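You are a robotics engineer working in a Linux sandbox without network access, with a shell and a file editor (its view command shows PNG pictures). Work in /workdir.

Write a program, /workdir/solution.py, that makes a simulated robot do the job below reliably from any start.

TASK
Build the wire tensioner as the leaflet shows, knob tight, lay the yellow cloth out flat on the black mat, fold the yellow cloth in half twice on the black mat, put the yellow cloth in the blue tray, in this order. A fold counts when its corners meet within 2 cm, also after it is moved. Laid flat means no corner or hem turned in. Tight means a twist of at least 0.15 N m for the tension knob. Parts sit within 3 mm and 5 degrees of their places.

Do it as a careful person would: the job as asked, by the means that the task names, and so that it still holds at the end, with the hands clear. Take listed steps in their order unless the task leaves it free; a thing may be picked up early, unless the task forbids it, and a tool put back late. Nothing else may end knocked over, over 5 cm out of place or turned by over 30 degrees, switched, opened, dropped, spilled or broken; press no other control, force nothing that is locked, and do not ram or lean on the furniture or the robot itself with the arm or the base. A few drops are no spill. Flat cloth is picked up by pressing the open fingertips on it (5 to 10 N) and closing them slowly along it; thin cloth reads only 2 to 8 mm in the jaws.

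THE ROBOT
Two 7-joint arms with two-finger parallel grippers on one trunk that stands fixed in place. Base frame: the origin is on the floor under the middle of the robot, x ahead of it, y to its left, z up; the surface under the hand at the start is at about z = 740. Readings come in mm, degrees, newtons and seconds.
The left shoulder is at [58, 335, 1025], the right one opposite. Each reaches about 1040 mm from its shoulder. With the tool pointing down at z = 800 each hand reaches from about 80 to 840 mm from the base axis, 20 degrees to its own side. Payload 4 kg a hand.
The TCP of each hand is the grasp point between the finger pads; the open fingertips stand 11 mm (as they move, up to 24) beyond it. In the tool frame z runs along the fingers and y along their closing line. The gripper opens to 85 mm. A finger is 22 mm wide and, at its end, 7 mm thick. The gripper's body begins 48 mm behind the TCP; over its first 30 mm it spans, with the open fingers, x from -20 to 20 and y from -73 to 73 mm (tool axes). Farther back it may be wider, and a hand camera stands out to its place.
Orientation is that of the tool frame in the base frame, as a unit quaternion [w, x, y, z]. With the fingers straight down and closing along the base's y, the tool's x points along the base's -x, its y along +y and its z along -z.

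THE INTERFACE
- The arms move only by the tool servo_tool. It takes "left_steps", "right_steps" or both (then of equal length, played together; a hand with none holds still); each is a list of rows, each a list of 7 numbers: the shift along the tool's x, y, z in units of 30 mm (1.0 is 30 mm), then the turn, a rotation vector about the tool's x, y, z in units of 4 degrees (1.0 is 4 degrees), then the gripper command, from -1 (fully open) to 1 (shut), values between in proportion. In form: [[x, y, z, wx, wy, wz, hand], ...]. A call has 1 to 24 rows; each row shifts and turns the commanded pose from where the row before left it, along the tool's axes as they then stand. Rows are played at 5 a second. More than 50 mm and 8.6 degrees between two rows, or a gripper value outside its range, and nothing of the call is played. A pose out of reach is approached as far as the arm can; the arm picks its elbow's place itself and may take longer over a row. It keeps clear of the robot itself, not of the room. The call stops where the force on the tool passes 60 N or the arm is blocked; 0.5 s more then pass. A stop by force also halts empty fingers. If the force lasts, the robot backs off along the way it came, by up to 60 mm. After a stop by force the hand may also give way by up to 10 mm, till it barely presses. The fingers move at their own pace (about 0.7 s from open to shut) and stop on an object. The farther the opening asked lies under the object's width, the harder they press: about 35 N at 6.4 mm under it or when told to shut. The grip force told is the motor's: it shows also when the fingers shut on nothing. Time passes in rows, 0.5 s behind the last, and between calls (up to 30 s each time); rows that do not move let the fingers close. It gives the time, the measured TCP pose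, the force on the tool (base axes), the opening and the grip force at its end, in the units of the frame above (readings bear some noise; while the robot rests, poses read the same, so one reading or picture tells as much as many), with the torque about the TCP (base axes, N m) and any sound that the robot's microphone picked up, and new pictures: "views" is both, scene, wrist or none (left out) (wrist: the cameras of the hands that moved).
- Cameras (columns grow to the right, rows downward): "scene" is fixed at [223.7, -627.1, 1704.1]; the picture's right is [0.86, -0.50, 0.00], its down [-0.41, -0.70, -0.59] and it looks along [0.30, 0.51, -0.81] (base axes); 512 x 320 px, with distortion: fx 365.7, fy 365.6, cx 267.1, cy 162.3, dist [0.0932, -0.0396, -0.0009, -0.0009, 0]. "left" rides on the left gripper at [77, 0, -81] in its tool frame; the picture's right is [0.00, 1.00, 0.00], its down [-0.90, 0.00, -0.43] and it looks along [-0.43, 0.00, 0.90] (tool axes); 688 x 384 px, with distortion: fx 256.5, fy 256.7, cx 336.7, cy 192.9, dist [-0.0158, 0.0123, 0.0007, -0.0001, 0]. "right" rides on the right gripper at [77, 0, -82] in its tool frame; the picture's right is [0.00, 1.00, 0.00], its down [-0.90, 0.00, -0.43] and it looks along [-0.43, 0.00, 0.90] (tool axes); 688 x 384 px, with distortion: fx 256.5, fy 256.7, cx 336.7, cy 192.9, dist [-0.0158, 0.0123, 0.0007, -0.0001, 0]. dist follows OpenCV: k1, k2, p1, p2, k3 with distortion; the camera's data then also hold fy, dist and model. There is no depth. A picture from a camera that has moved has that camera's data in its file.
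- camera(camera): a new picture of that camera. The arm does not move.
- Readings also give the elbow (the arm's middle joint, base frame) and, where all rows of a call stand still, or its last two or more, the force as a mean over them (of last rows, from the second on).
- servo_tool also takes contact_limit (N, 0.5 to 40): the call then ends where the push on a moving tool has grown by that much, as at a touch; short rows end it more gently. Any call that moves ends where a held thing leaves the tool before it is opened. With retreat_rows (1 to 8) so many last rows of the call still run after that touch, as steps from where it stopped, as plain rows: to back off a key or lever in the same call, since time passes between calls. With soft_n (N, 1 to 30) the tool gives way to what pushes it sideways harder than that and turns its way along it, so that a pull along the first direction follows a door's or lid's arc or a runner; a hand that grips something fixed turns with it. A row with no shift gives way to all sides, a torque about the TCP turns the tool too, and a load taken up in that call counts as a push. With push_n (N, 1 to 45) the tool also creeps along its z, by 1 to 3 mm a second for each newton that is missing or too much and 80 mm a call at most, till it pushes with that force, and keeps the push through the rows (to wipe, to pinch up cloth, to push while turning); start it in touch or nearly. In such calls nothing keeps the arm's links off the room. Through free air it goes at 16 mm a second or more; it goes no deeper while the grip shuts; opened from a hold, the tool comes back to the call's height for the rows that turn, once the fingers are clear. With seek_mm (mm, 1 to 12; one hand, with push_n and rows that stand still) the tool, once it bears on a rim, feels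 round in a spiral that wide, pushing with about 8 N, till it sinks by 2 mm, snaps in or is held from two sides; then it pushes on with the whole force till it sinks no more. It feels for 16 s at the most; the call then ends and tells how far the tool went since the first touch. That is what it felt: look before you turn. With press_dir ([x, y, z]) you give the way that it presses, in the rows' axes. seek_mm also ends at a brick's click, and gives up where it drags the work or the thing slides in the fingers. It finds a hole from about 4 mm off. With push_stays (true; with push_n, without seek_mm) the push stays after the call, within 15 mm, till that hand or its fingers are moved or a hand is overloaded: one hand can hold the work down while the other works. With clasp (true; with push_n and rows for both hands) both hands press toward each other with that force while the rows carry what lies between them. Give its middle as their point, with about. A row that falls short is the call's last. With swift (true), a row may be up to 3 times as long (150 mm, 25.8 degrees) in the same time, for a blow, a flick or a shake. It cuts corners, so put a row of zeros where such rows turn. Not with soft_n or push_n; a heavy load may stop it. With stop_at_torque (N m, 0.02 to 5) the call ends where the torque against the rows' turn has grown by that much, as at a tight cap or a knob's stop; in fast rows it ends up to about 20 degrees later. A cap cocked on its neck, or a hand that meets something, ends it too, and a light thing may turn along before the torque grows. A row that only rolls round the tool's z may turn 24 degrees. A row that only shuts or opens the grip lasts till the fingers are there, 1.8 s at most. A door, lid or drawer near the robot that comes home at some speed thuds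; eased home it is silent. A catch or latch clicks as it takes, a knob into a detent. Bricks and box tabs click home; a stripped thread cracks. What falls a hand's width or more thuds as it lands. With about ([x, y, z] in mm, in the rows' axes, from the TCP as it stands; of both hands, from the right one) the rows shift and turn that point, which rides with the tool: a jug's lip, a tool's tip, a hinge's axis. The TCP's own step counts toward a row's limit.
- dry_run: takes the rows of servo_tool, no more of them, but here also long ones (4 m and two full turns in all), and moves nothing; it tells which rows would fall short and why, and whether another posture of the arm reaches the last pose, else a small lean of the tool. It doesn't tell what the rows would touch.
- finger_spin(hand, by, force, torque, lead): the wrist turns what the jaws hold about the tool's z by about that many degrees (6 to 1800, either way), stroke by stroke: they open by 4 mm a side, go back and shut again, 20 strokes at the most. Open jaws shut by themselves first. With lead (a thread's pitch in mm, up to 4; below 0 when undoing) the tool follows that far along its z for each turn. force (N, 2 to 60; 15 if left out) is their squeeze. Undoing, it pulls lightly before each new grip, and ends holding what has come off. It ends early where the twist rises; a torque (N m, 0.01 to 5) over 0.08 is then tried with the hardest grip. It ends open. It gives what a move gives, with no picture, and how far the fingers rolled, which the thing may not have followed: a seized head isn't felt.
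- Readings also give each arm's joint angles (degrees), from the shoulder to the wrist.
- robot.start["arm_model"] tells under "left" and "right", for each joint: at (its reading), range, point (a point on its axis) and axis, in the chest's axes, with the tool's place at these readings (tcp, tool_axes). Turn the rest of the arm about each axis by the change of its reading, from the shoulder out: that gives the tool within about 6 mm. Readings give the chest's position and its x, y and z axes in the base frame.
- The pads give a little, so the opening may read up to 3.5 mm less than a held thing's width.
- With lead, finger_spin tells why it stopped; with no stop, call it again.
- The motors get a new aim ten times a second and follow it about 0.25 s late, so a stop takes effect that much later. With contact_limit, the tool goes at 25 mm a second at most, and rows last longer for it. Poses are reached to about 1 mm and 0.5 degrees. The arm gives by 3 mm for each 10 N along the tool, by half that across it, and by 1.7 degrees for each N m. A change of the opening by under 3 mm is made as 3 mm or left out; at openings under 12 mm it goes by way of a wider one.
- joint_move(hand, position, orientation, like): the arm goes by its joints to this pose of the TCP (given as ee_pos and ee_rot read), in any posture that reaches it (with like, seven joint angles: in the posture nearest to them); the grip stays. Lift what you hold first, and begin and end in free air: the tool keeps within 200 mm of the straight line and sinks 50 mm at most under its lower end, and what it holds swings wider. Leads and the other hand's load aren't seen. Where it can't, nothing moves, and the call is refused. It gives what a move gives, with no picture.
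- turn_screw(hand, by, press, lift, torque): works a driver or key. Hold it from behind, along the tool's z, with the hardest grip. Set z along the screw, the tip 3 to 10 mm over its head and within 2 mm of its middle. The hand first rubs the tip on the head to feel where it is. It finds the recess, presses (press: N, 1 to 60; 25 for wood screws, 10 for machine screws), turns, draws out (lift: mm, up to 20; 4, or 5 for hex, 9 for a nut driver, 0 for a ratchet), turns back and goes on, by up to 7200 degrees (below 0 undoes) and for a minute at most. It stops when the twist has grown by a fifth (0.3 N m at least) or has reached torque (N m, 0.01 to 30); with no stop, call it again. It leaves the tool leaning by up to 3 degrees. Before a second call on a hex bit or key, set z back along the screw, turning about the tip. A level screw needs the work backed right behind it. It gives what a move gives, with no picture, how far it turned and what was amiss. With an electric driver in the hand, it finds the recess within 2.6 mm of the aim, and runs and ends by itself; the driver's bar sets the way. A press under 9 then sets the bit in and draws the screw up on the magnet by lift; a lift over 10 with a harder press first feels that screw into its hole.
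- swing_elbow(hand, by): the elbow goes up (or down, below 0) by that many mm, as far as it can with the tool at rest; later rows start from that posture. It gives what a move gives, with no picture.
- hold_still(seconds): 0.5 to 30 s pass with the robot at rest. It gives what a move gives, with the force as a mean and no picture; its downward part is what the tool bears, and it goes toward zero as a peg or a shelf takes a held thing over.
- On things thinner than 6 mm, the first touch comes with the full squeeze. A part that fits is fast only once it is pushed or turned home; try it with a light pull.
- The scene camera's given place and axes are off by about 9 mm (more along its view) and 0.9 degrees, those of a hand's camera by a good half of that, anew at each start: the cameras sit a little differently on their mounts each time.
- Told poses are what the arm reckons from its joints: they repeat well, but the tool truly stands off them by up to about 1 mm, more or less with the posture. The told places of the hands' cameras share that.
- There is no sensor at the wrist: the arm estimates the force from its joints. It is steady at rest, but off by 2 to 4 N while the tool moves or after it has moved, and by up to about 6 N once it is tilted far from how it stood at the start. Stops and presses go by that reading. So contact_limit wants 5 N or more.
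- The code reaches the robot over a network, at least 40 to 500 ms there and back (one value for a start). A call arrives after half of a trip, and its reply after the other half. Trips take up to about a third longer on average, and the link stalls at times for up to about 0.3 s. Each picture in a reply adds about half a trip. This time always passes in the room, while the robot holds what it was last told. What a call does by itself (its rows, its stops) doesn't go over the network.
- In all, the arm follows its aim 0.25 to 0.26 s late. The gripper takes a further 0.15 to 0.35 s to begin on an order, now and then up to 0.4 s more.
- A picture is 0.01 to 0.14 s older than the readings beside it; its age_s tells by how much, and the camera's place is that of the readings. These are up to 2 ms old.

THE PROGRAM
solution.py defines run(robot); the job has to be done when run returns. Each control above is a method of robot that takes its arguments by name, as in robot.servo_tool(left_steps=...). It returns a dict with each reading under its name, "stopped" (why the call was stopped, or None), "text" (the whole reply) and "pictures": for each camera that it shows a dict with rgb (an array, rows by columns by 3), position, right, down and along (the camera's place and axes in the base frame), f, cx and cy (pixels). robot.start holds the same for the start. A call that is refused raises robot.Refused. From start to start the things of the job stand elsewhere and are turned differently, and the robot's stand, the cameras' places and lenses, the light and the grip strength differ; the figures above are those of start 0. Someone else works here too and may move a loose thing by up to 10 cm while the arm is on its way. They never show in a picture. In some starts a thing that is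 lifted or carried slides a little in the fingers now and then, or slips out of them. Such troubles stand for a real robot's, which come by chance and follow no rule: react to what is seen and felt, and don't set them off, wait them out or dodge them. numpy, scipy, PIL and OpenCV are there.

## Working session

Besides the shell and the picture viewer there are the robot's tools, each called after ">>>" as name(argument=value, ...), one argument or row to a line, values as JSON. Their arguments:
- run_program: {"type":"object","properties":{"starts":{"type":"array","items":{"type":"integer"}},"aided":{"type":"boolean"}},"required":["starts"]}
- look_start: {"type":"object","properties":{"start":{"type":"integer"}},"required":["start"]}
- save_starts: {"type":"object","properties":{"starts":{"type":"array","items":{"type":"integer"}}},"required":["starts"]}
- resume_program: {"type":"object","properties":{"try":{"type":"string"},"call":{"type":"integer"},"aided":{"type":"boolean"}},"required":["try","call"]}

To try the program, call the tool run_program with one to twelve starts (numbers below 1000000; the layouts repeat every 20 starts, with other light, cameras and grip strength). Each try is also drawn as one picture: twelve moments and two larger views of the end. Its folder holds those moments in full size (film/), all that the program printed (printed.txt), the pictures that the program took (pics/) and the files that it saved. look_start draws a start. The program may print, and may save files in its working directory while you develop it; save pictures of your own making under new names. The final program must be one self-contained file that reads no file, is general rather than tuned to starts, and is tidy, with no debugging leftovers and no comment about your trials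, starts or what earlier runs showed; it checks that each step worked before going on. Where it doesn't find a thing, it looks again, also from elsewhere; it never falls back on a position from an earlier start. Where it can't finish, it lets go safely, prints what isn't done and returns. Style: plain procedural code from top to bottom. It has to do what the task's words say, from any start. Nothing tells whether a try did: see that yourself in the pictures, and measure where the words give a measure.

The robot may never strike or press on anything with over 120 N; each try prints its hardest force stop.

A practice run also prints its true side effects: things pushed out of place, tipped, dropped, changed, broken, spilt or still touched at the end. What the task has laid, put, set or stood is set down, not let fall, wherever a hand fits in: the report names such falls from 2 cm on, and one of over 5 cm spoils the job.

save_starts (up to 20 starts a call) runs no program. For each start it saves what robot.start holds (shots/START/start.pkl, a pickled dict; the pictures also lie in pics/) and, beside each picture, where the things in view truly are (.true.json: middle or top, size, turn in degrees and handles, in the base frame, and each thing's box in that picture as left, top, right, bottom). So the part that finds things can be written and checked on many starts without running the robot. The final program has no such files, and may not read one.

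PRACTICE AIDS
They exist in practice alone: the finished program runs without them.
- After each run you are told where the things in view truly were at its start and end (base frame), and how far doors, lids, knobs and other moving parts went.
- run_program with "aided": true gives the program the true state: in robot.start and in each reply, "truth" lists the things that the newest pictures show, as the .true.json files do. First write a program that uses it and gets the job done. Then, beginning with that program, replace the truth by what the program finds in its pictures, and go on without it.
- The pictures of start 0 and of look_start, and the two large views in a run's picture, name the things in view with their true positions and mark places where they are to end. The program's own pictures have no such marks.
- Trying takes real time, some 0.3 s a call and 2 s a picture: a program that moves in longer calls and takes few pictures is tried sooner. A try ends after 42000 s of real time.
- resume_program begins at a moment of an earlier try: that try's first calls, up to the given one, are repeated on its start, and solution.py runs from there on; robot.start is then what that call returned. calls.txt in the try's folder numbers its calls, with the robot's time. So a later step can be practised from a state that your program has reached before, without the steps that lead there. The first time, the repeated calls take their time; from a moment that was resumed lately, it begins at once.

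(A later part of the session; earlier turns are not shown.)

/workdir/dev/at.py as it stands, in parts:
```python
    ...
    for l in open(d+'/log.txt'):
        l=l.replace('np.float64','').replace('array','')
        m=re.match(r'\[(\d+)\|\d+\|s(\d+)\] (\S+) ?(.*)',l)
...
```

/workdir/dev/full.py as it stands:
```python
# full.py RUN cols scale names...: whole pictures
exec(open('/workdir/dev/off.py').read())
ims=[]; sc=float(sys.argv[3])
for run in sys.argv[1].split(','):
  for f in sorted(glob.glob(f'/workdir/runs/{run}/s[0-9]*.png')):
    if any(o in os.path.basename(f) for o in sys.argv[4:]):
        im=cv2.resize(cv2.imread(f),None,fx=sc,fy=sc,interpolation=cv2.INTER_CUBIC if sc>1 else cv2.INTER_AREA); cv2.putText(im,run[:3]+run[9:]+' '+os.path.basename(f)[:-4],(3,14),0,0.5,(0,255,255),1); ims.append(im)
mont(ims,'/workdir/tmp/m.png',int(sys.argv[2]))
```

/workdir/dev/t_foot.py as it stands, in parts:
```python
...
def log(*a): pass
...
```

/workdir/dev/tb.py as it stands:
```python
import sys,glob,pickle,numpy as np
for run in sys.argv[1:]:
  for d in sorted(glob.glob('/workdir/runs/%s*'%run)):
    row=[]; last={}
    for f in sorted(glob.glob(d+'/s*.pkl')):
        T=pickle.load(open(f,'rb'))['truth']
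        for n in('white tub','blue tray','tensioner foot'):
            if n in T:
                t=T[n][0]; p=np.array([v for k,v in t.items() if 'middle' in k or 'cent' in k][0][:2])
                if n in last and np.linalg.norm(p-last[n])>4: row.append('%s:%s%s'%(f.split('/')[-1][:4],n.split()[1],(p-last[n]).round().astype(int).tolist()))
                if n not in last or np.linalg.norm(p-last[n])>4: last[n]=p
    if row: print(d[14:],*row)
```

View /workdir/tmp/m1.png

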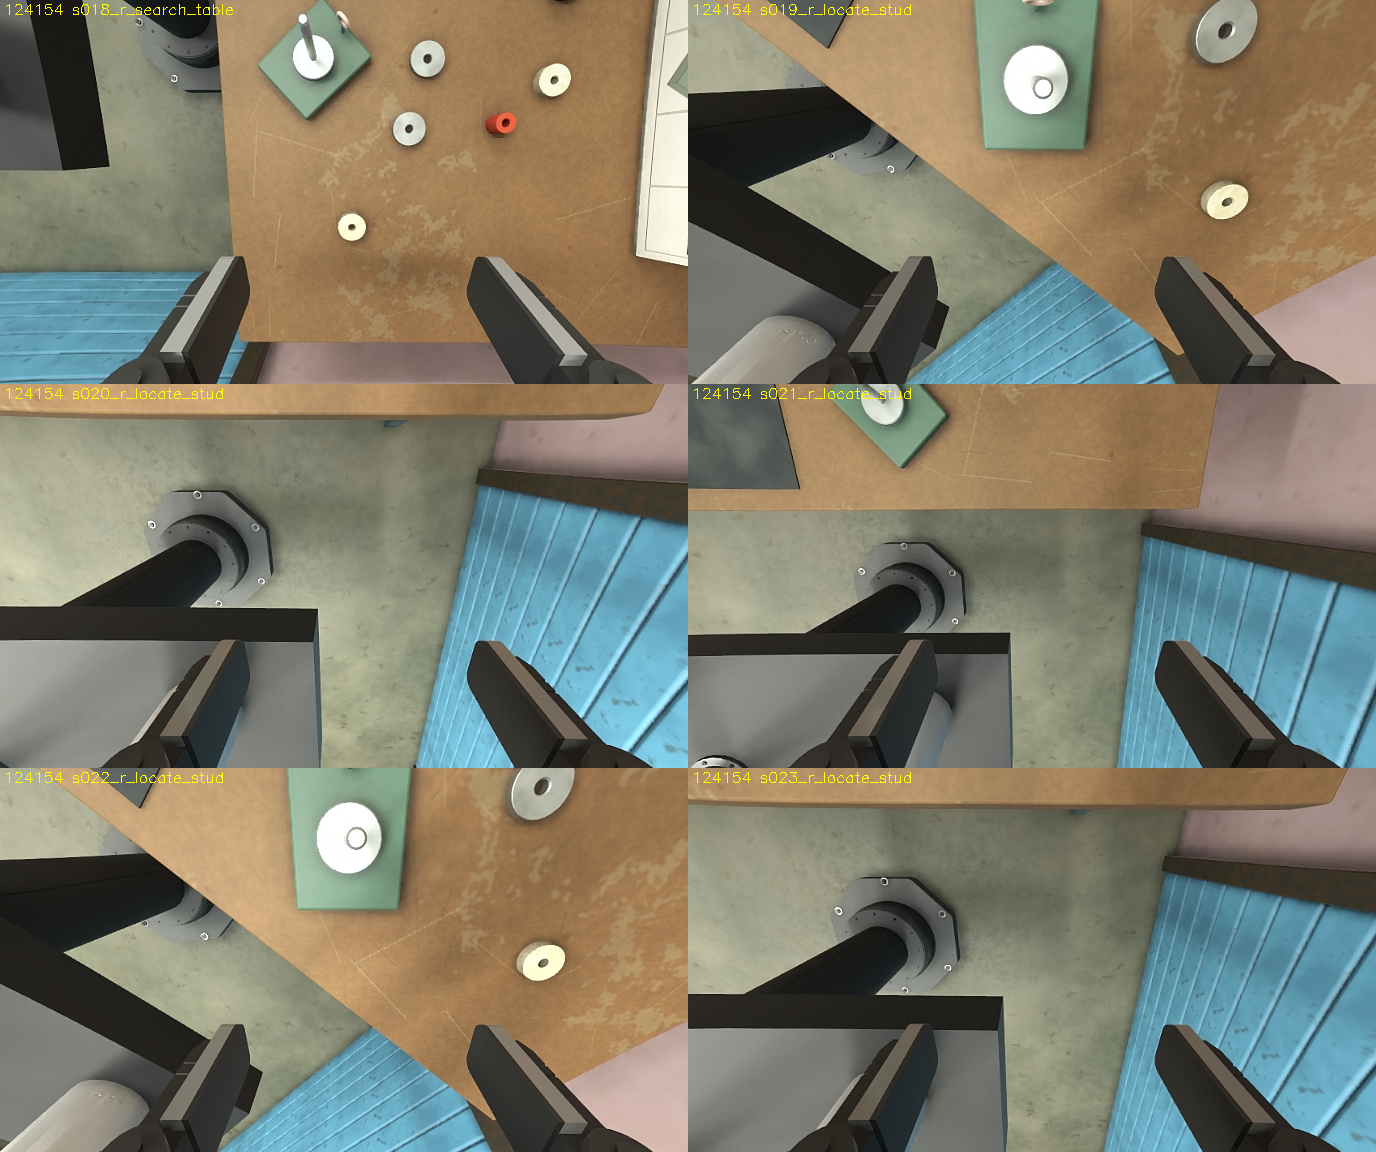

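View /workdir/tmp/m.png

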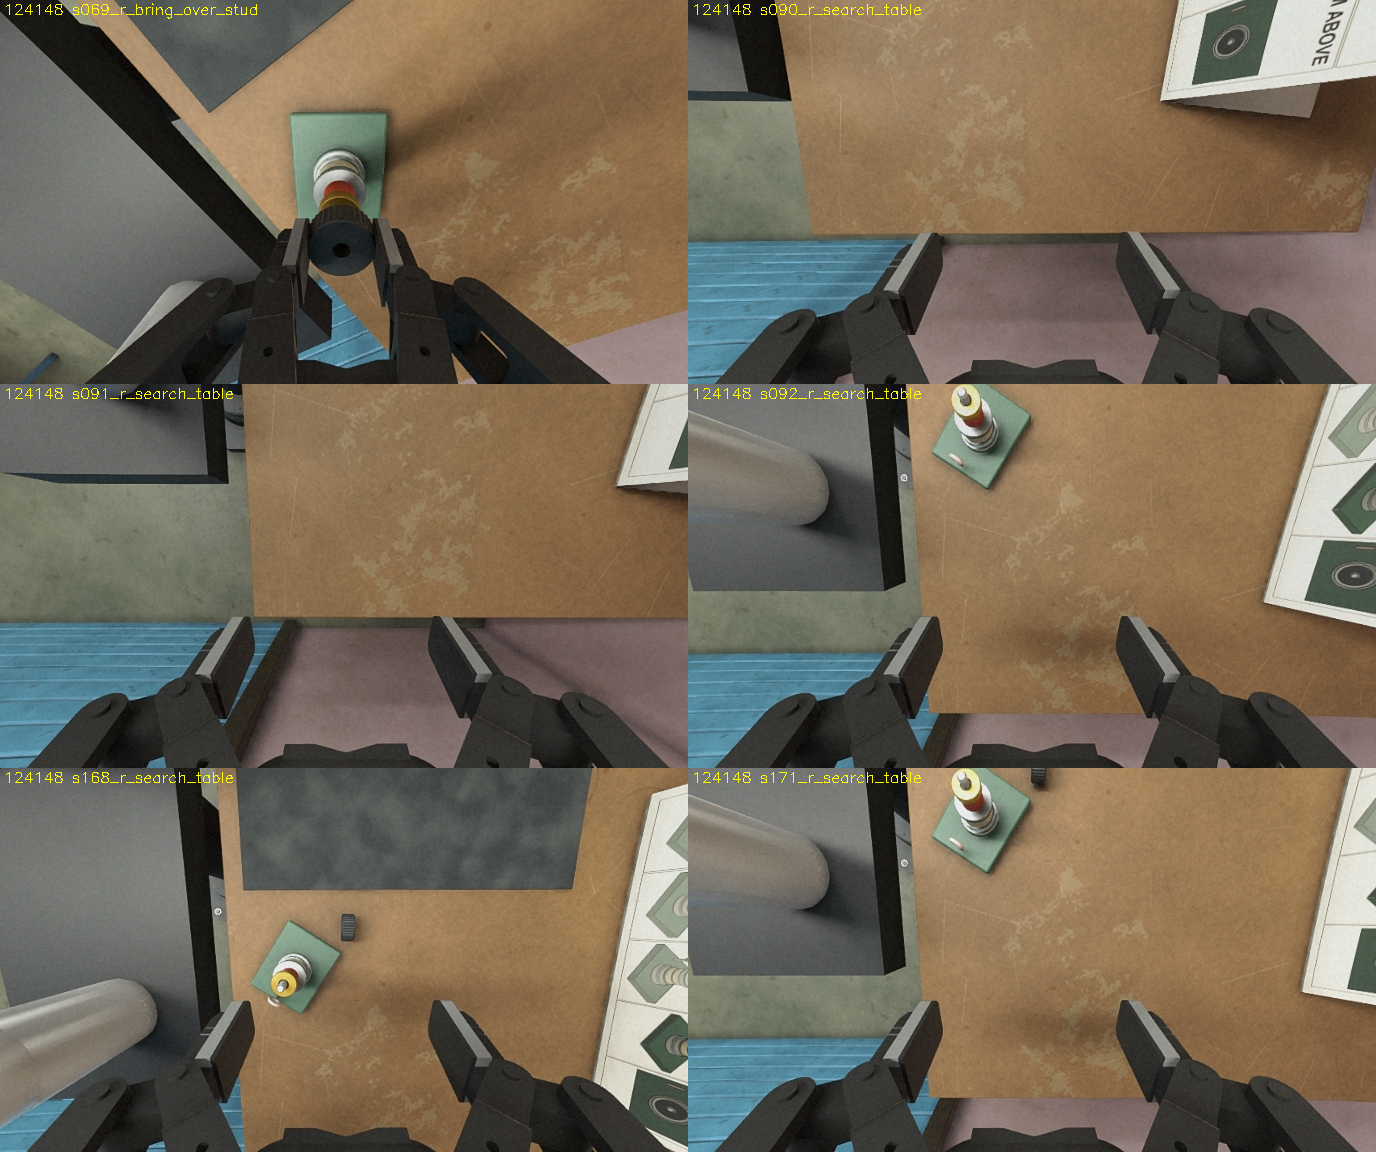

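```bash
cd /workdir/dev; cat > rs.py <<'E'
import glob,re,numpy as np,collections
rows=[]; slips=collections.Counter(); tr=collections.Counter(); n=0; mounts=[]
for f in sorted(glob.glob('/workdir/runs/*/log.txt')):
    run=f.split('/')[3]
    if int(run[:3])<60: continue
    L=open(f).read().split('\n')
    if not any('] mount right' in l for l in L) or not any('] gripped' in l or 'foot' in l for l in L): continue
    n+=1
    kind=None; state=None; stud=None
    for l in L:
        m=re.search(r'\] mount (\w+) .*\] ([\d.]+)$',l)
        if m: mounts.append((float(m[2]),run,m[1]))
        m=re.search(r'\] gripped (\w+ \w+)',l)
        if m: kind=m[1]; state='held'
        if 'left the tool' in l and state=='held': slips[kind]+=1; state='lost'
        if '] down' in l: state='down'
        if '] twist' in l: state='twist'
        if '] stud [' in l: stud=np.array([float(x) for x in re.findall(r'\[([^\[\]|]*)\]',l)[2].split()])
        m=re.search(r'\] rim (\w+ \w+) \[(.*)\] ([\d.]+)',l)
        if m and stud is not None:
            c=np.array([float(x) for x in m[2].split()])
            if np.hypot(*(c-stud)[:2])<8: rows.append((run,state,m[1],float(m[3]),np.hypot(*(c-stud)[:2]),l.split(']')[0]))
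        if 'TROUBLE' in l and re.search('disc|felt|sleeve|collar|knob|foot',l): print(run,l)
print(n,slips)
print(sorted(mounts)[-8:], np.percentile([m[0] for m in mounts],[50,90,99]))
for st in ('down','twist','lost','held'):
    for k in sorted(set(r[2] for r in rows)):
        v=np.array([r[3] for r in rows if r[1]==st and r[2]==k])
        if len(v): print(st,k,len(v),np.percentile(v,[0,1,5,50,95,100]).round(2))
print([ (r[0],r[2],r[3],round(r[4],1),r[5]) for r in rows if r[1] in('down','twist') and r[3]<0.62])
print([ (r[0],r[2],r[3],round(r[4],1),r[5]) for r in rows if r[1] in('lost','held') and r[3]>0.5])
E
python3 rs.py | sed 's/np.float64//g' | cut -c1-2500
```

```text
076_start64 [132|124|s38] TROUBLE the felt pad could not be brought over the stud
076_start65 [245|224|s43] TROUBLE the felt pad does not go down the stud
076_start66 [132|112|s41] TROUBLE the stud of the tensioner's foot was not found
076_start75 [313|334|s66] TROUBLE the tension knob could not be found and picked up
101_start80 [301|288|s77] TROUBLE the pressure disc could not be found and picked up
105_start103 [518|574|s175] TROUBLE the felt pad is not on the stud
105_start105 [373|368|s93] TROUBLE the buffer sleeve could not be found and picked up
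110_start116 [289|233|s64] TROUBLE the felt pad could not be found and picked up
122_start143 [380|529|s82] TROUBLE the thrust collar could not be found and picked up
124_start147 [255|217|s66] TROUBLE the pressure disc could not be found and picked up
124_start148 [648|711|s190] TROUBLE the tension knob could not be found and picked up
124_start154 [104|78|s27] TROUBLE the tensioner's foot was not found
124_start157 [349|311|s80] TROUBLE the buffer sleeve could not be found and picked up
96 Counter({'felt pad': 15, 'pressure disc': 14, 'tension knob': 3, 'thrust collar': 2, 'buffer sleeve': 2})
[(0.3151506612770163, '124_start153', 'left'), (0.32355057989394354, '121_start131', 'left'), (0.32910675990757454, '105_start103', 'right'), (0.34347015099311307, '104_start96', 'left'), (0.3874603580693545, '104_start98', 'right'), (0.3913862025771948, '124_start153', 'right'), (0.4602841967708855, '105_start100', 'right'), (0.5236544681958151, '124_start148', 'right')] [0.2214534  0.2817468  0.39758702]
down buffer sleeve 78 [0.52 0.6  0.65 0.73 0.8  0.81]
down felt pad 167 [0.33 0.42 0.65 0.85 0.9  0.92]
down pressure disc 167 [0.39 0.43 0.63 0.75 0.87 0.89]
down tension knob 87 [0.32 0.34 0.44 0.63 0.73 0.76]
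down thrust collar 76 [0.7  0.71 0.76 0.82 0.88 0.89]
twist tension knob 77 [0.43 0.49 0.6  0.72 0.78 0.8 ]
lost buffer sleeve 8 [0.34 0.34 0.34 0.39 0.46 0.47]
lost felt pad 6 [0.39 0.39 0.39 0.42 0.55 0.55]
lost pressure disc 16 [0.35 0.35 0.36 0.38 0.43 0.44]
lost tension knob 6 [0.33 0.33 0.35 0.41 0.42 0.42]
lost thrust collar 4 [0.43 0.43 0.43 0.44 0.47 0.47]
[('101_start78', 'tension knob', 0.5923749208450317, (2.5), '[315|375|s71'), ('101_start79', 'tension knob', 0.5559490919113159, (2.3), '[285|354|s61'), ('101_start81', 'tension knob', 0.5570825934410095, (2.5), '[277|392|s61'), ('101_start81', 'tension knob', 0.6179283857345581, (1.5), '[446|824|s62'), ('101_start86', 'tension knob', 0.6094850897789001, (1.7), '[302|358|s61'), ('104_start87', 'tension knob', 0.5419692397117615, (1.8), '[259|292|s61'), ('104_start92', 'tension knob', 0.42417681217193604, (1.5), '[348|382|s78'), ('104_start95', 'tension knob', 0.5763077735900879, (3.3), '[351|430|s66'), ('104_start96', 'tension knob', 0.5187126994132996, (2.2), '[279|425|s61'), ('104_start99', 'tension knob', 0.5655033588409424, (2.2), '[277|338|s61'), ('105_start100', 'tension knob', 0.5231510400772095, (2.9), '[258|311|s61'), ('105_start101', 'tension knob', 0.5781850218772888, (1.6), '[270|367|s61'), ('105_start101', 'tension knob', 0.6107627153396606, (1.0), '[427|768|s62'), ('105_start107', 'tension knob', 0.46118423342704773, (1.7), '[286|314|s64'), ('105_start108', 'tension knob', 0.6107878684997559, (1.7), '[307|369|s69'), ('105_start111', 'tension knob', 0.6063799262046814, (2.6), '[257|324|s61'), ('110_start112', 'felt pad', 0.49259769916534424, (3.4), '[160|139|s31'), ('110_start112', 'felt pad', 0.4506600797176361, (3.8), '[166|142|s32'), ('110_start114', 'tension knob', 0.5083946585655212, (2.7), '[435|698|s65'),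 ('110_start114', 'tension knob', 0.42877504229545593, (1.5), '[436|699|s66'), ('110_start117', 'pressure disc', 0.5852012634277344, (1.2), '[112|90|s25'), ('110_start117', 'tension knob', 0.49704524874687195, (2.3), '[345|426|s61'), ('110_start118', 'tension knob', 0.48849236965179443, (1.7), '[280|310|s62'), ('110_start119', 'tension knob', 0.6166304349899292, (2.5), '[307|308|s64'), ('110_start120', 'felt pad', 0.3332497775554657, (2.6), '[158|141|s31'), ('110_start120', 'felt pad', 0.3962858319282532, (3.6), '[163|144|s32'), ('110_start120', 'tension knob', 0.6107344031333923, (2.5), '[333|343|s67'), ('121_start124', 'pressure disc', 0.6123365163803101, (2.2), '[116|99|s27'), ('121_start124', 'tension knob', 0.48656898736953735, (2.6), '[321|386|s63'), ('121_start125', 'felt pad', 0.44881704449653625, (1.7), '[160|162|s31'), ('121_start125', 'felt pad', 0.4381944239139557, (2.0), '[162|163|s32'), ('121_start127', 'tension knob', 0.5444839000701904, (2.4), '[332|399|s61'), ('121_start128', 'tension knob', 0.5538904666900635, (1.9), '
[('124_start147', 'felt pad', 0.5374889969825745, (2.5), '[116|96|s30'), ('124_start157', 'felt pad', 0.5548354983329773, (4.2), '[134|109|s31')]
```

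```bash
cd /workdir/dev; cat p2_survey.py; python3 at.py 124 | cut -c1-220; python3 tb.py 124 | cut -c1-200; grep -h "behind" ../runs/124_*/log.txt | cut -c1-160
```

```text
# ---------------------------------------------------------------- the mat and the cameras' mounts

def blur(image, sigma):
    return cv2.GaussianBlur(np.asarray(image, np.float32), (0, 0), sigma)


def disc_kernel(radius):
    return cv2.getStructuringElement(cv2.MORPH_ELLIPSE, (2 * radius + 1, 2 * radius + 1))


def opened(mask, radius):
    return cv2.morphologyEx(mask.astype(np.uint8), cv2.MORPH_OPEN, disc_kernel(radius)) > 0


def closed(mask, radius):
    return cv2.morphologyEx(mask.astype(np.uint8), cv2.MORPH_CLOSE, disc_kernel(radius)) > 0


def largest(mask):
    labels, count = ndimage.label(mask)
    return labels == 1 + np.argmax(np.bincount(labels.ravel())[1:]) if count else mask


def rectangle_of(mask, origin, scale):
    """The smallest rectangle round a mask of a top view: middle, sides, and the bearing of its first side (within 45)."""
    middle, sides, angle = cv2.minAreaRect(np.argwhere(mask).astype(np.float32))
    turned = wrap(angle, 90)
    if abs(wrap(angle - turned, 180)) > 45:
        sides = sides[::-1]
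    return {"middle": origin + scale * np.array(middle), "sides": scale * (np.array(sides) + 1), "yaw": turned}


def within_rectangle(points, rectangle):
    """How deep the points lie inside a rectangle; below zero outside it."""
    offsets = np.asarray(points, float)[..., :2] - rectangle["middle"]
    along = np.stack([offsets @ heading(rectangle["yaw"]), offsets @ heading(rectangle["yaw"] + 90)], -1)
    return (rectangle["sides"] / 2 - np.abs(along)).min(-1)


def find_mat(pictures):
    """The big dark rectangle on the wooden top, or None."""
    votes = 0
    for picture in pictures:
        rgb, valid, origin = top_view(picture, (550, 0), 500, world["mat_z"], 2.0)
        rgb = blur(rgb, 1.0) + 4
        wooden = np.log(rgb[..., 0] / rgb[..., 2]) > 0.3
        greenish = np.log(rgb[..., 1] ** 2 / (rgb[..., 0] * rgb[..., 2])) > 0.3
        dark = ~wooden & ~greenish & (rgb.max(-1) < 1.6 * rgb.min(-1)) & (rgb.mean(-1) < 135)
        votes = votes + valid * np.where(dark, 1, -1)
    labels, count = ndimage.label(opened(votes > 0, 12))
    for label in range(1, count + 1):
        region = ndimage.binary_fill_holes(labels == label)
        mat = rectangle_of(region, origin, 2.0)
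        full = region.sum() * 4 / mat["sides"].prod()
        if full > 0.88 and 370 < mat["sides"].min() and mat["sides"].max() < 500 and mat["middle"][0] > 330:
            return mat
    return None


def matching_spots(pictures, mount):
    """Pixels at which two pictures show the same spot of the mat's mottling."""
    views = []
    for picture in pictures:
        arm[picture["hand"]]["mount"] = mount
        rgb, valid, origin = top_view(picture, world["mat"]["middle"], 200, world["mat_z"])
        grey = np.log(rgb.mean(-1) + 8)
        views.append((blur(grey, 1.5) - blur(grey, 6), valid))
    matches, size, reach = [], 24, 18
    for i, j in zip(*np.triu_indices(len(pictures), 1)):
        spots = []
        for row in range(size + reach, 400 - size - reach, 22):
            for column in range(size + reach, 400 - size - reach, 22):
                near = np.s_[row - size:row + size + 1, column - size:column + size + 1]
                wide = np.s_[row - size - reach:row + size + reach + 1, column - size - reach:column + size + reach + 1]
                if not (views[i][1][near].all() and views[j][1][near].all()) or views[i][0][near].std() > 0.08:
                    continue
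                fit = cv2.matchTemplate(views[j][0][wide], views[i][0][near], cv2.TM_CCOEFF_NORMED)
                a, b = np.unravel_index(fit.argmax(), fit.shape)
                if fit[a, b] > 0.7 and 0 < min(a, b) and max(a, b) < 2 * reach:
                    shift = np.array([a + vertex(fit[a - 1:a + 2, b]), b + vertex(fit[a, b - 1:b + 2])]) - reach
                    spots.append([origin + (row, column), origin + (row, column) + shift])
        if spots:
            spots = with_z(spots, world["mat_z"])
            matches.append((i, j, project(pictures[i], spots[:, 0]), project(pictures[j], spots[:, 1])))
    return matches


def vertex(three):
    """Where the parabola through three evenly spaced values peaks, from the middle one."""
    bend = three[0] - 2 * three[1] + three[2]
    return 0.5 * (three[0] - three[2]) / bend if bend < 0 else 0.0


def fit_mount(pictures):
    """The camera's shift and turn on its mount that make all the pictures of the mat agree; and how well they do."""
    mount, spread = np.zeros(6), np.inf
    for _ in range(2):
        matches = matching_spots(pictures, mount)
        if sum(len(match[2]) for match in matches) < 30:
            return np.zeros(6), np.inf

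        def errors(guess):
            apart = [on_level(pictures[i], a, world["mat_z"], guess) - on_level(pictures[j], b, world["mat_z"], guess)
                     for i, j, a, b in matches]
            return np.concatenate([np.vstack(apart)[:, :2].ravel(), guess * [0.05, 0.05, 0.05, 0.5, 0.5, 0.5]])

        fit = least_squares(errors, mount, loss="soft_l1", f_scale=0.5)
        mount, spread = fit.x, float(np.median(np.abs(fit.fun)))
    return mount, spread


def look_for_mat(hand):
    """Look down from high up, from one place after another, till the whole mat is seen."""
    pictures = []
    for x, y in ((520, -90), (520, 130), (400, -160), (620, 60)):
        go(hand, viewing_pose((x, y), 1200, 90 * SIDE[hand], 15), step=48, within=15)
        pictures.append(shoot(hand))
        world["mat"] = find_mat(pictures) if len(pictures) > 1 else None
        if world["mat"]:
            return pictures
    raise Trouble("the black mat was not found")


def calibrate(hand):
    """Find how the hand's camera sits on its mount, from several views of the bare mat."""
    pictures = []
    for shift in (20, 60):
        for x, height, yaw in ((-85, 165, 90), (85, 165, 90), (0, 95, 90), (0, 95, 15), (0, 165, 105), (0, 130, 195)):
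            go(hand, pose_at(world["mat"]["middle"] + (x, shift), world["table"] + height, yaw * SIDE[hand]))
            pictures.append(shoot(hand))
        arm[hand]["mount"], spread = fit_mount(pictures)
        log("mount", hand, arm[hand]["mount"].round(2).tolist(), spread)
        if spread < 0.6:
            return
    raise Trouble("the %s hand's camera could not be checked against the mat" % hand)


def survey():
    """Find the mat and its height, and calibrate both hand cameras on it."""
    for hand in HANDS:
        reset_posture(hand)
    pictures = look_for_mat("left")
    world["mat_z"] = feel_surface("left", world["mat"]["middle"]) + 0.3
    world["table"] = world["mat_z"] - 2
    arm["left"]["grip"] = -1.0
    calibrate("left")
    world["mat"] = find_mat(pictures) or world["mat"]
    park("left")
    calibrate("right")
    log("mat", world["mat"], world["mat_z"])
124:146 s87 F1(2,1,4,1) F2=8[[2,1,2],[1,7,3],[1,-1,5]] MET8/9 TY=13[[5,2,2],[6,1,4],[4,-11,5]] MET13/6
124:146 s191 F1(-2,-7,-1,-4) F2=15[[-1,-6,2],[-3,9,4],[-2,-1,7]] MET15/12 TY=17[[-3,-5,2],[-5,13,4],[-4,3,5]] MET17/14
124:151 s105 F1(3,8,-1,5) F2=11[[4,6,2],[-3,9,2],[-2,5,10]] MET11/13 TY=9[[3,1,2],[0,7,2],[-3,2,8]] MET9/9
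124:152 s107 F1(1,0,3,0) F2=5[[2,-2,1],[1,3,2],[0,-1,4]] MET5/9 TY=9[[-3,-6,2],[-1,3,0],[-3,-1,3]] MET9/8
124:152 s262 F1(2,-3,3,0) F2=19[[2,0,2],[0,11,5],[-2,-7,8]] MET19/20
124:153 s84 F1(-1,0,2,2) F2=6[[0,-1,2],[1,0,4],[-1,-1,6]] MET6/8 TY=7[[-3,-3,2],[-1,-1,5],[-2,-2,6]] MET7/9
124:153 s158 F1(2,5,1,9) F2=10[[3,5,1],[-2,0,3],[3,-1,9]] MET10/14 TY=13[[1,4,1],[-1,-1,3],[5,-5,10]] MET13/13
124:153 s229 F1(7,9,5,4) F2=10[[6,8,2],[7,0,4],[7,-2,5]] MET10/14 TY=12[[7,0,1],[5,-7,3],[4,-9,6]] MET12/11
124:153 s295 F1(3,7,-3,13) F2=9[[4,7,1],[-1,2,3],[4,3,4]] MET9/10 TY=10[[1,6,1],[-4,7,3],[2,9,5]] MET10/7 DONE
124:155 s78 F1(1,2,-1,-1) F2=17[[1,-1,1],[0,-6,14],[-3,-7,15]] PAT19 MET12/13 TY=11[[-1,-6,1],[-3,-6,5],[-5,-6,7]] MET11/11
124:155 s155 F1(1,-2,2,3) F2=14[[0,-3,6],[-1,-7,10],[-2,-8,11]] PAT14 PAT14 MET13/14 TY=13[[0,-4,2],[-4,-7,6],[-4,-10,7]] MET13/14
124:155 s225 F1(2,6,4,0) F2=14[[3,5,2],[-2,7,4],[-1,0,14]] MET14/13 TY=12[[3,1,2],[1,4,2],[-4,-3,11]] MET12/13 DONE
124:156 s102 F1(-2,0,5,-1) F2=14[[3,-1,3],[-6,4,2],[-7,-10,7]] MET14/16 TY=21[[1,0,2],[-3,5,1],[-10,-13,7]] PAT20 MET20/18
124:156 s184 F1(-4,-2,8,-1) F2=16[[0,5,2],[-7,9,3],[-8,-7,5]] MET16/35
124:156 s277 F1(0,-2,4,0) PAT15 PAT14 F2=17[[0,-2,1],[0,14,5],[-1,-1,4]] MET17/15 TY=20[[2,0,2],[5,18,6],[-1,1,4]] MET20/19
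124:156 s357 
124:158 s114 F1(1,-2,5,1) F2=14[[1,-2,1],[-1,5,13],[-2,-7,10]] MET14/13 TY=16[[3,-2,1],[3,7,12],[-5,-5,14]] MET16/14
124:158 s279 F1(-5,-3,3,1) F2=14[[-4,-2,2],[2,-6,7],[-2,-10,9]] MET14/11 TY=14[[-2,-3,2],[2,-7,5],[-2,-12,7]] MET14/14 DONE
124:159 s82 F1(1,1,3,2) F2=10[[1,0,2],[-6,4,6],[-6,1,7]] MET10/10 TY=9[[-1,-5,2],[-5,1,6],[-5,-1,7]] MET9/10
124:159 s148 F1(-1,4,11,1) PAT42 PAT42 F2=8[[0,0,2],[-1,5,6],[-3,1,7]] MET8/8 TY=9[[-4,-2,2],[0,2,3],[-2,-3,8]] MET9/10
124:159 s220 F1(-4,-2,0,4) F2=9[[-4,-1,2],[-6,-4,3],[-5,-5,5]] MET9/9 TY=10[[-2,-1,2],[-4,-1,5],[-5,-1,9]] MET10/12 DONE
124_start153 s066:foot[-5, -2]
124_start156 s325:tray[-3, -4]
124_start159 s194:tray[-3, -4]
[766|1361|s123] behind0.00 [308, 79, 837] [[4, 0, 6], [6, 4, 7], [4, -6, 10]] tip [[27, 1, 26], [25, -9, 29]] max 12 open 0.21 top 847.0 gap [4.0, 0.0]
[1433|2660|s227] behind0.31 [310, 73, 844] [[-2, -6, 0], [0, 11, -1], [-1, -1, 3]] tip [[29, 11, 27], [28, -1, 31]] max 17 open 0.21 top 847.0 gap [4.0, 0.0]
[900|1596|s139] behind0.10 [210, 76, 839] [[3, 6, 4], [1, 9, 2], [0, 5, 4]] tip [[24, 6, 23], [23, 2, 25]] max 9 open 0.21 top 845.0 gap [4.5, 0.0]
[850|1409|s143] behind0.00 [259, 81, 841] [[1, -1, 2], [2, 3, 4], [2, -4, 7]] tip [[29, 1, 29], [29, -7, 32]] max 9 open 0.21 top 848.0 gap [4.0, 0.0]
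[774|1369|s120] behind0.16 [206, 81, 842] [[-1, -1, 1], [2, 0, 5], [1, -2, 5]] tip [[29, 0, 30], [28, -2, 30]] max 5 open 0.2 top 847.0 gap [4.3, 0.0]
[1217|2261|s192] behind0.01 [207, 82, 837] [[4, 4, 4], [2, -2, 4], [6, -7, 12]] tip [[24, -4, 24], [29, -9, 32]] max 15 open 0.22 top 849.0 gap [4.3, 0.0]
[1650|2994|s265] behind0.00 [215, 87, 837] [[6, 7, 6], [7, 0, 10], [8, -5, 13]] tip [[28, -8, 32], [30, -12, 35]] max 16 open 0.2 top 852.0 gap [4.0, 0.0]
[2071|3808|s329] behind0.01 [212, 74, 839] [[3, 6, 2], [2, 3, 3], [5, 4, 8]] tip [[23, -4, 24], [26, -3, 29]] max 10 open 0.21 top 847.0 gap [4.0, 0.0]
[866|1414|s117] behind0.13 [204, 44, 839] [[4, -2, 5], [3, -4, 7], [2, -10, 8]] tip [[27, -1, 28], [26, -7, 29]] max 13 open 0.21 top 847.0 gap [3.9, 0.0]
[1411|2440|s197] behind0.14 [207, 42, 839] [[2, -3, 5], [1, -7, 6], [2, -10, 10]] tip [[26, -8, 30], [28, -12, 34]] max 14 open 0.21 top 849.0 gap [3.9, 0.0]
[1865|3265|s259] behind0.20 [212, 44, 839] [[3, 4, 4], [3, 7, 4], [2, 0, 6]] tip [[26, 2, 26], [25, -6, 28]] max 8 open 0.21 top 847.0 gap [3.9, 0.0]
[972|1775|s138] behind0.15 [205, 43, 841] [[2, -1, 4], [-1, 3, 1], [-4, -15, 6]] tip [[25, 0, 25], [21, -19, 30]] max 20 open 0.23 top 847.0 gap [4.5, 0.0]
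[1997|3570|s321] behind0.06 [213, 45, 842] [[4, -1, 5], [6, 16, 4], [3, -2, 7]] tip [[30, 8, 29], [27, -10, 32]] max 18 open 0.21 top 849.0 gap [3.8, 0.0]
[1042|1692|s150] behind0.14 [261, 80, 843] [[3, -1, 5], [4, 1, 7], [0, -15, 10]] tip [[29, -7, 32], [25, -23, 35]] max 18 open 0.22 top 853.0 gap [3.6, 0.0]
[2052|3330|s319] behind0.01 [253, 80, 839] [[2, -1, 3], [4, -6, 8], [2, -12, 8]] tip [[27, -2, 29], [25, -8, 29]] max 14 open 0.2 top 847.0 gap [4.0, 0.0]
[873|1400|s120] behind0.10 [208, 43, 841] [[2, -3, 4], [0, 3, 1], [0, -3, 4]] tip [[25, 1, 24], [25, -6, 27]] max 7 open 0.21 top 845.0 gap [3.8, 0.0]
[1383|2302|s190] behind0.10 [210, 43, 841] [[0, -1, 2], [2, 6, 4], [2, -1, 6]] tip [[28, 1, 28], [28, -6, 30]] max 7 open 0.21 top 847.0 gap [3.8, 0.0]
[1884|3197|s260] behind0.04 [206, 38, 841] [[1, -2, 2], [0, -4, 3], [0, -6, 5]] tip [[26, -3, 26], [26, -5, 28]] max 8 open 0.21 top 846.0 gap [3.8, 0.0]
```

```bash
cd /workdir/dev; python3 full.py 124_start157 2 1 s065 s066 s067 s061 s031 s037; cp ../tmp/m.png ../tmp/m1.png; for r in 105_start105 122_start143 110_start116 105_start103 101_start80; do echo == $r; grep -n "left the tool\|SET ASIDE\|SLID" ../runs/$r/log.txt | cut -c1-60 | head -5; done; cat cl.py | head -120
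```

```text
== 105_start105
18:[120|107|s28] !! heard:thud stopped in row 4 (right hand)
47:[223|204|s53] !! stopped in row 1 (right hand): the held 
65:[284|276|s64] SET ASIDE buffer sleeve
69:[297|288|s67] !! heard:thud stopped in row 5 (right hand)
== 122_start143
9:[86|73|s22] !! stopped in row 3 (right hand): the held thi
62:[235|265|s55] !! stopped in row 6 (right hand): the held 
64:[236|266|s56] !! stopped in row 1 (right hand): the held 
== 110_start116
27:[166|138|s38] SET ASIDE felt pad
29:[175|144|s40] !! stopped in row 1 (right hand): the held 
32:[177|146|s41] !! stopped in row 2 (right hand): the held 
34:[187|153|s43] !! stopped in row 1 (right hand): the held 
39:[204|169|s46] SET ASIDE felt pad
== 105_start103
18:[138|139|s40] SET ASIDE felt pad
33:[222|235|s67] SET ASIDE felt pad
38:[275|290|s85] SET ASIDE felt pad
42:[318|338|s100] SET ASIDE felt pad
46:[354|380|s115] SET ASIDE felt pad
== 101_start80
10:[90|81|s23] !! heard:thud stopped in row 3 (right hand): 
21:[142|127|s34] SET ASIDE pressure disc
25:[153|137|s37] !! stopped in row 3 (right hand): the held 
def variant(robot):
    return int(abs(robot.start["left_ee_pos"][0] * 10 + robot.start["right_ee_pos"][1] * 10))
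def tlog(tag):
    c = tcloth()
    if c: log(tag, c[0].round().astype(int).tolist(), c[1], c[2], [round(arm[h]["gap"], 1) for h in HANDS])
def apart():
    c = tcloth()[0]; d = lambda i, j: round(float(np.linalg.norm(c[i] - c[j])))
    return {"03": d(0, 3), "12": d(1, 2), "01": d(0, 1), "max": max(d(i, j) for i in range(4) for j in range(i))}
def tsee(tag, cam="right"):
    truth_of(bot.camera(camera=cam)); tlog(tag)
def flatness():
    c, share, top = tcloth(); s = np.linalg.norm(np.roll(c, -1, 0) - c, axis=1)
    return "open %.2f top %.0f short" % (share, top - 742), (np.array([300, 340, 300, 340]) - s).round().astype(int).tolist()
def both(tag):
    for hand in HANDS: shoot(hand, tag)
def tshear():
    c = tcloth()[0][:, :2]; q = c - c.mean(0); c = c[[int(np.argmax(q @ k)) for k in ((-1, -1), (1, -1), (1, 1), (-1, 1))]]
    return shear_of(np.roll(c, int(distance(c[0], c[1]) > distance(c[1], c[2])), 0))
def closeups(corner, out, tag, views=((15, 150, 10), (85, 140, 20))):
    arm["left"]["grip"] = -1.0
    for n, (off, h, back) in enumerate(views):
        yaw = wrist_yaws("left", corner, out + 180, 360.0)
        if not yaw: continue
        pose = viewing_pose(corner + off * heading(out), world["table"] + h, yaw[0], back)
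        if not reaches("left", pose) or room_for_hand(pose[:2], pose[3], 85, [], [(world["leaflet"], -35)]) < 8: log("no closeup", n); continue
        travel("left", pose, over_stud(), step=48, within=15); shoot("left", tag + "_d%d" % n)
def peek(tag, outline):
    if outline is None: return log(tag, None)
    if tag == "FOLD1" and tcloth(): name_layers(outline)
    DBG["holder"] = "left"
    tlayers(tag, None)
def tbottom(bottom, hems):
    return (hems @ (bottom - tcloth()[0][DBG["order"][0]])[:2]).round()
def tlayers(tag, cam):
    if cam: shoot(cam, tag)
    if not tcloth(): return
    c = tcloth()[0]
    if "order" not in DBG: return tlog(tag)
    c = c[DBG["order"]]; far = heading(DBG["far"]); R = np.array([[*far, 0], [far[1], -far[0], 0], [0, 0, 1]]); f = lambda v: (v @ R.T).round().astype(int).tolist()
    h = DBG.get("holder", "left"); tip = arm[h]["pose"][:3] + 24.3 * axes_of(arm[h]["pose"])[:, 2]
    log(tag, c[0].round().astype(int).tolist(), f(c[1:] - c[0]), "tip", f(c[2:] - tip), "max", apart()["max"], "open", tcloth()[1], "top", tcloth()[2], "gap", [round(arm[h]["gap"], 1) for h in HANDS])
def name_layers(outline):
    c = tcloth()[0]; o = np.argsort(c[:, 1]); a, b = sorted(o[:2], key=lambda i: c[i, 2])
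    near = lambda i: min(o[2:], key=lambda j: (abs(i - j) == 2))
    DBG["order"] = [a, b, near(b), near(a)]; k = corners_of(outline); DBG["far"] = bearing(k[1] - k[0]); DBG["holder"] = "left"
def tear(tag, k, end, outward, missing):
    if not tcloth(): return log(tag, k, round(missing, 1))
    t = tcloth()[0]; j = int(np.argmin([distance(end, q) for q in t]))
    if j % 2 or missing > 5: log(tag, k, "own", j, "missing %.1f in %.0f z %.0f" % (missing, (end - t[j, :2]) @ outward, t[j, 2] - 743))
def rest(seconds=0.5):
    return note(bot.hold_still(seconds=seconds))
def snap(hand, tag):
    shoot(hand, tag); c = tcloth()
    if c:
        t = c[0][DBG["own"]]; tip = arm[hand]["pose"][:3] + 24.3 * axes_of(arm[hand]["pose"])[:, 2]; o = DBG["out"]
        f = lambda p: [round(float((p[:2] - DBG["hinge"]) @ o)), round(float((p[:2] - DBG["hinge"]) @ [-o[1], o[0]])), round(float(p[2] - 742))]
        log(tag, "corner", f(t), "hand", f(tip), "gap", arm[hand]["gap"], "opp", f(c[0][DBG["own"] - 2])[:2], c[1])
def name_ear(hinge, outward):
    t = tcloth()[0]; DBG.update(own=int(np.argmin([distance(hinge, q) for q in t])), hinge=hinge, out=outward)
```

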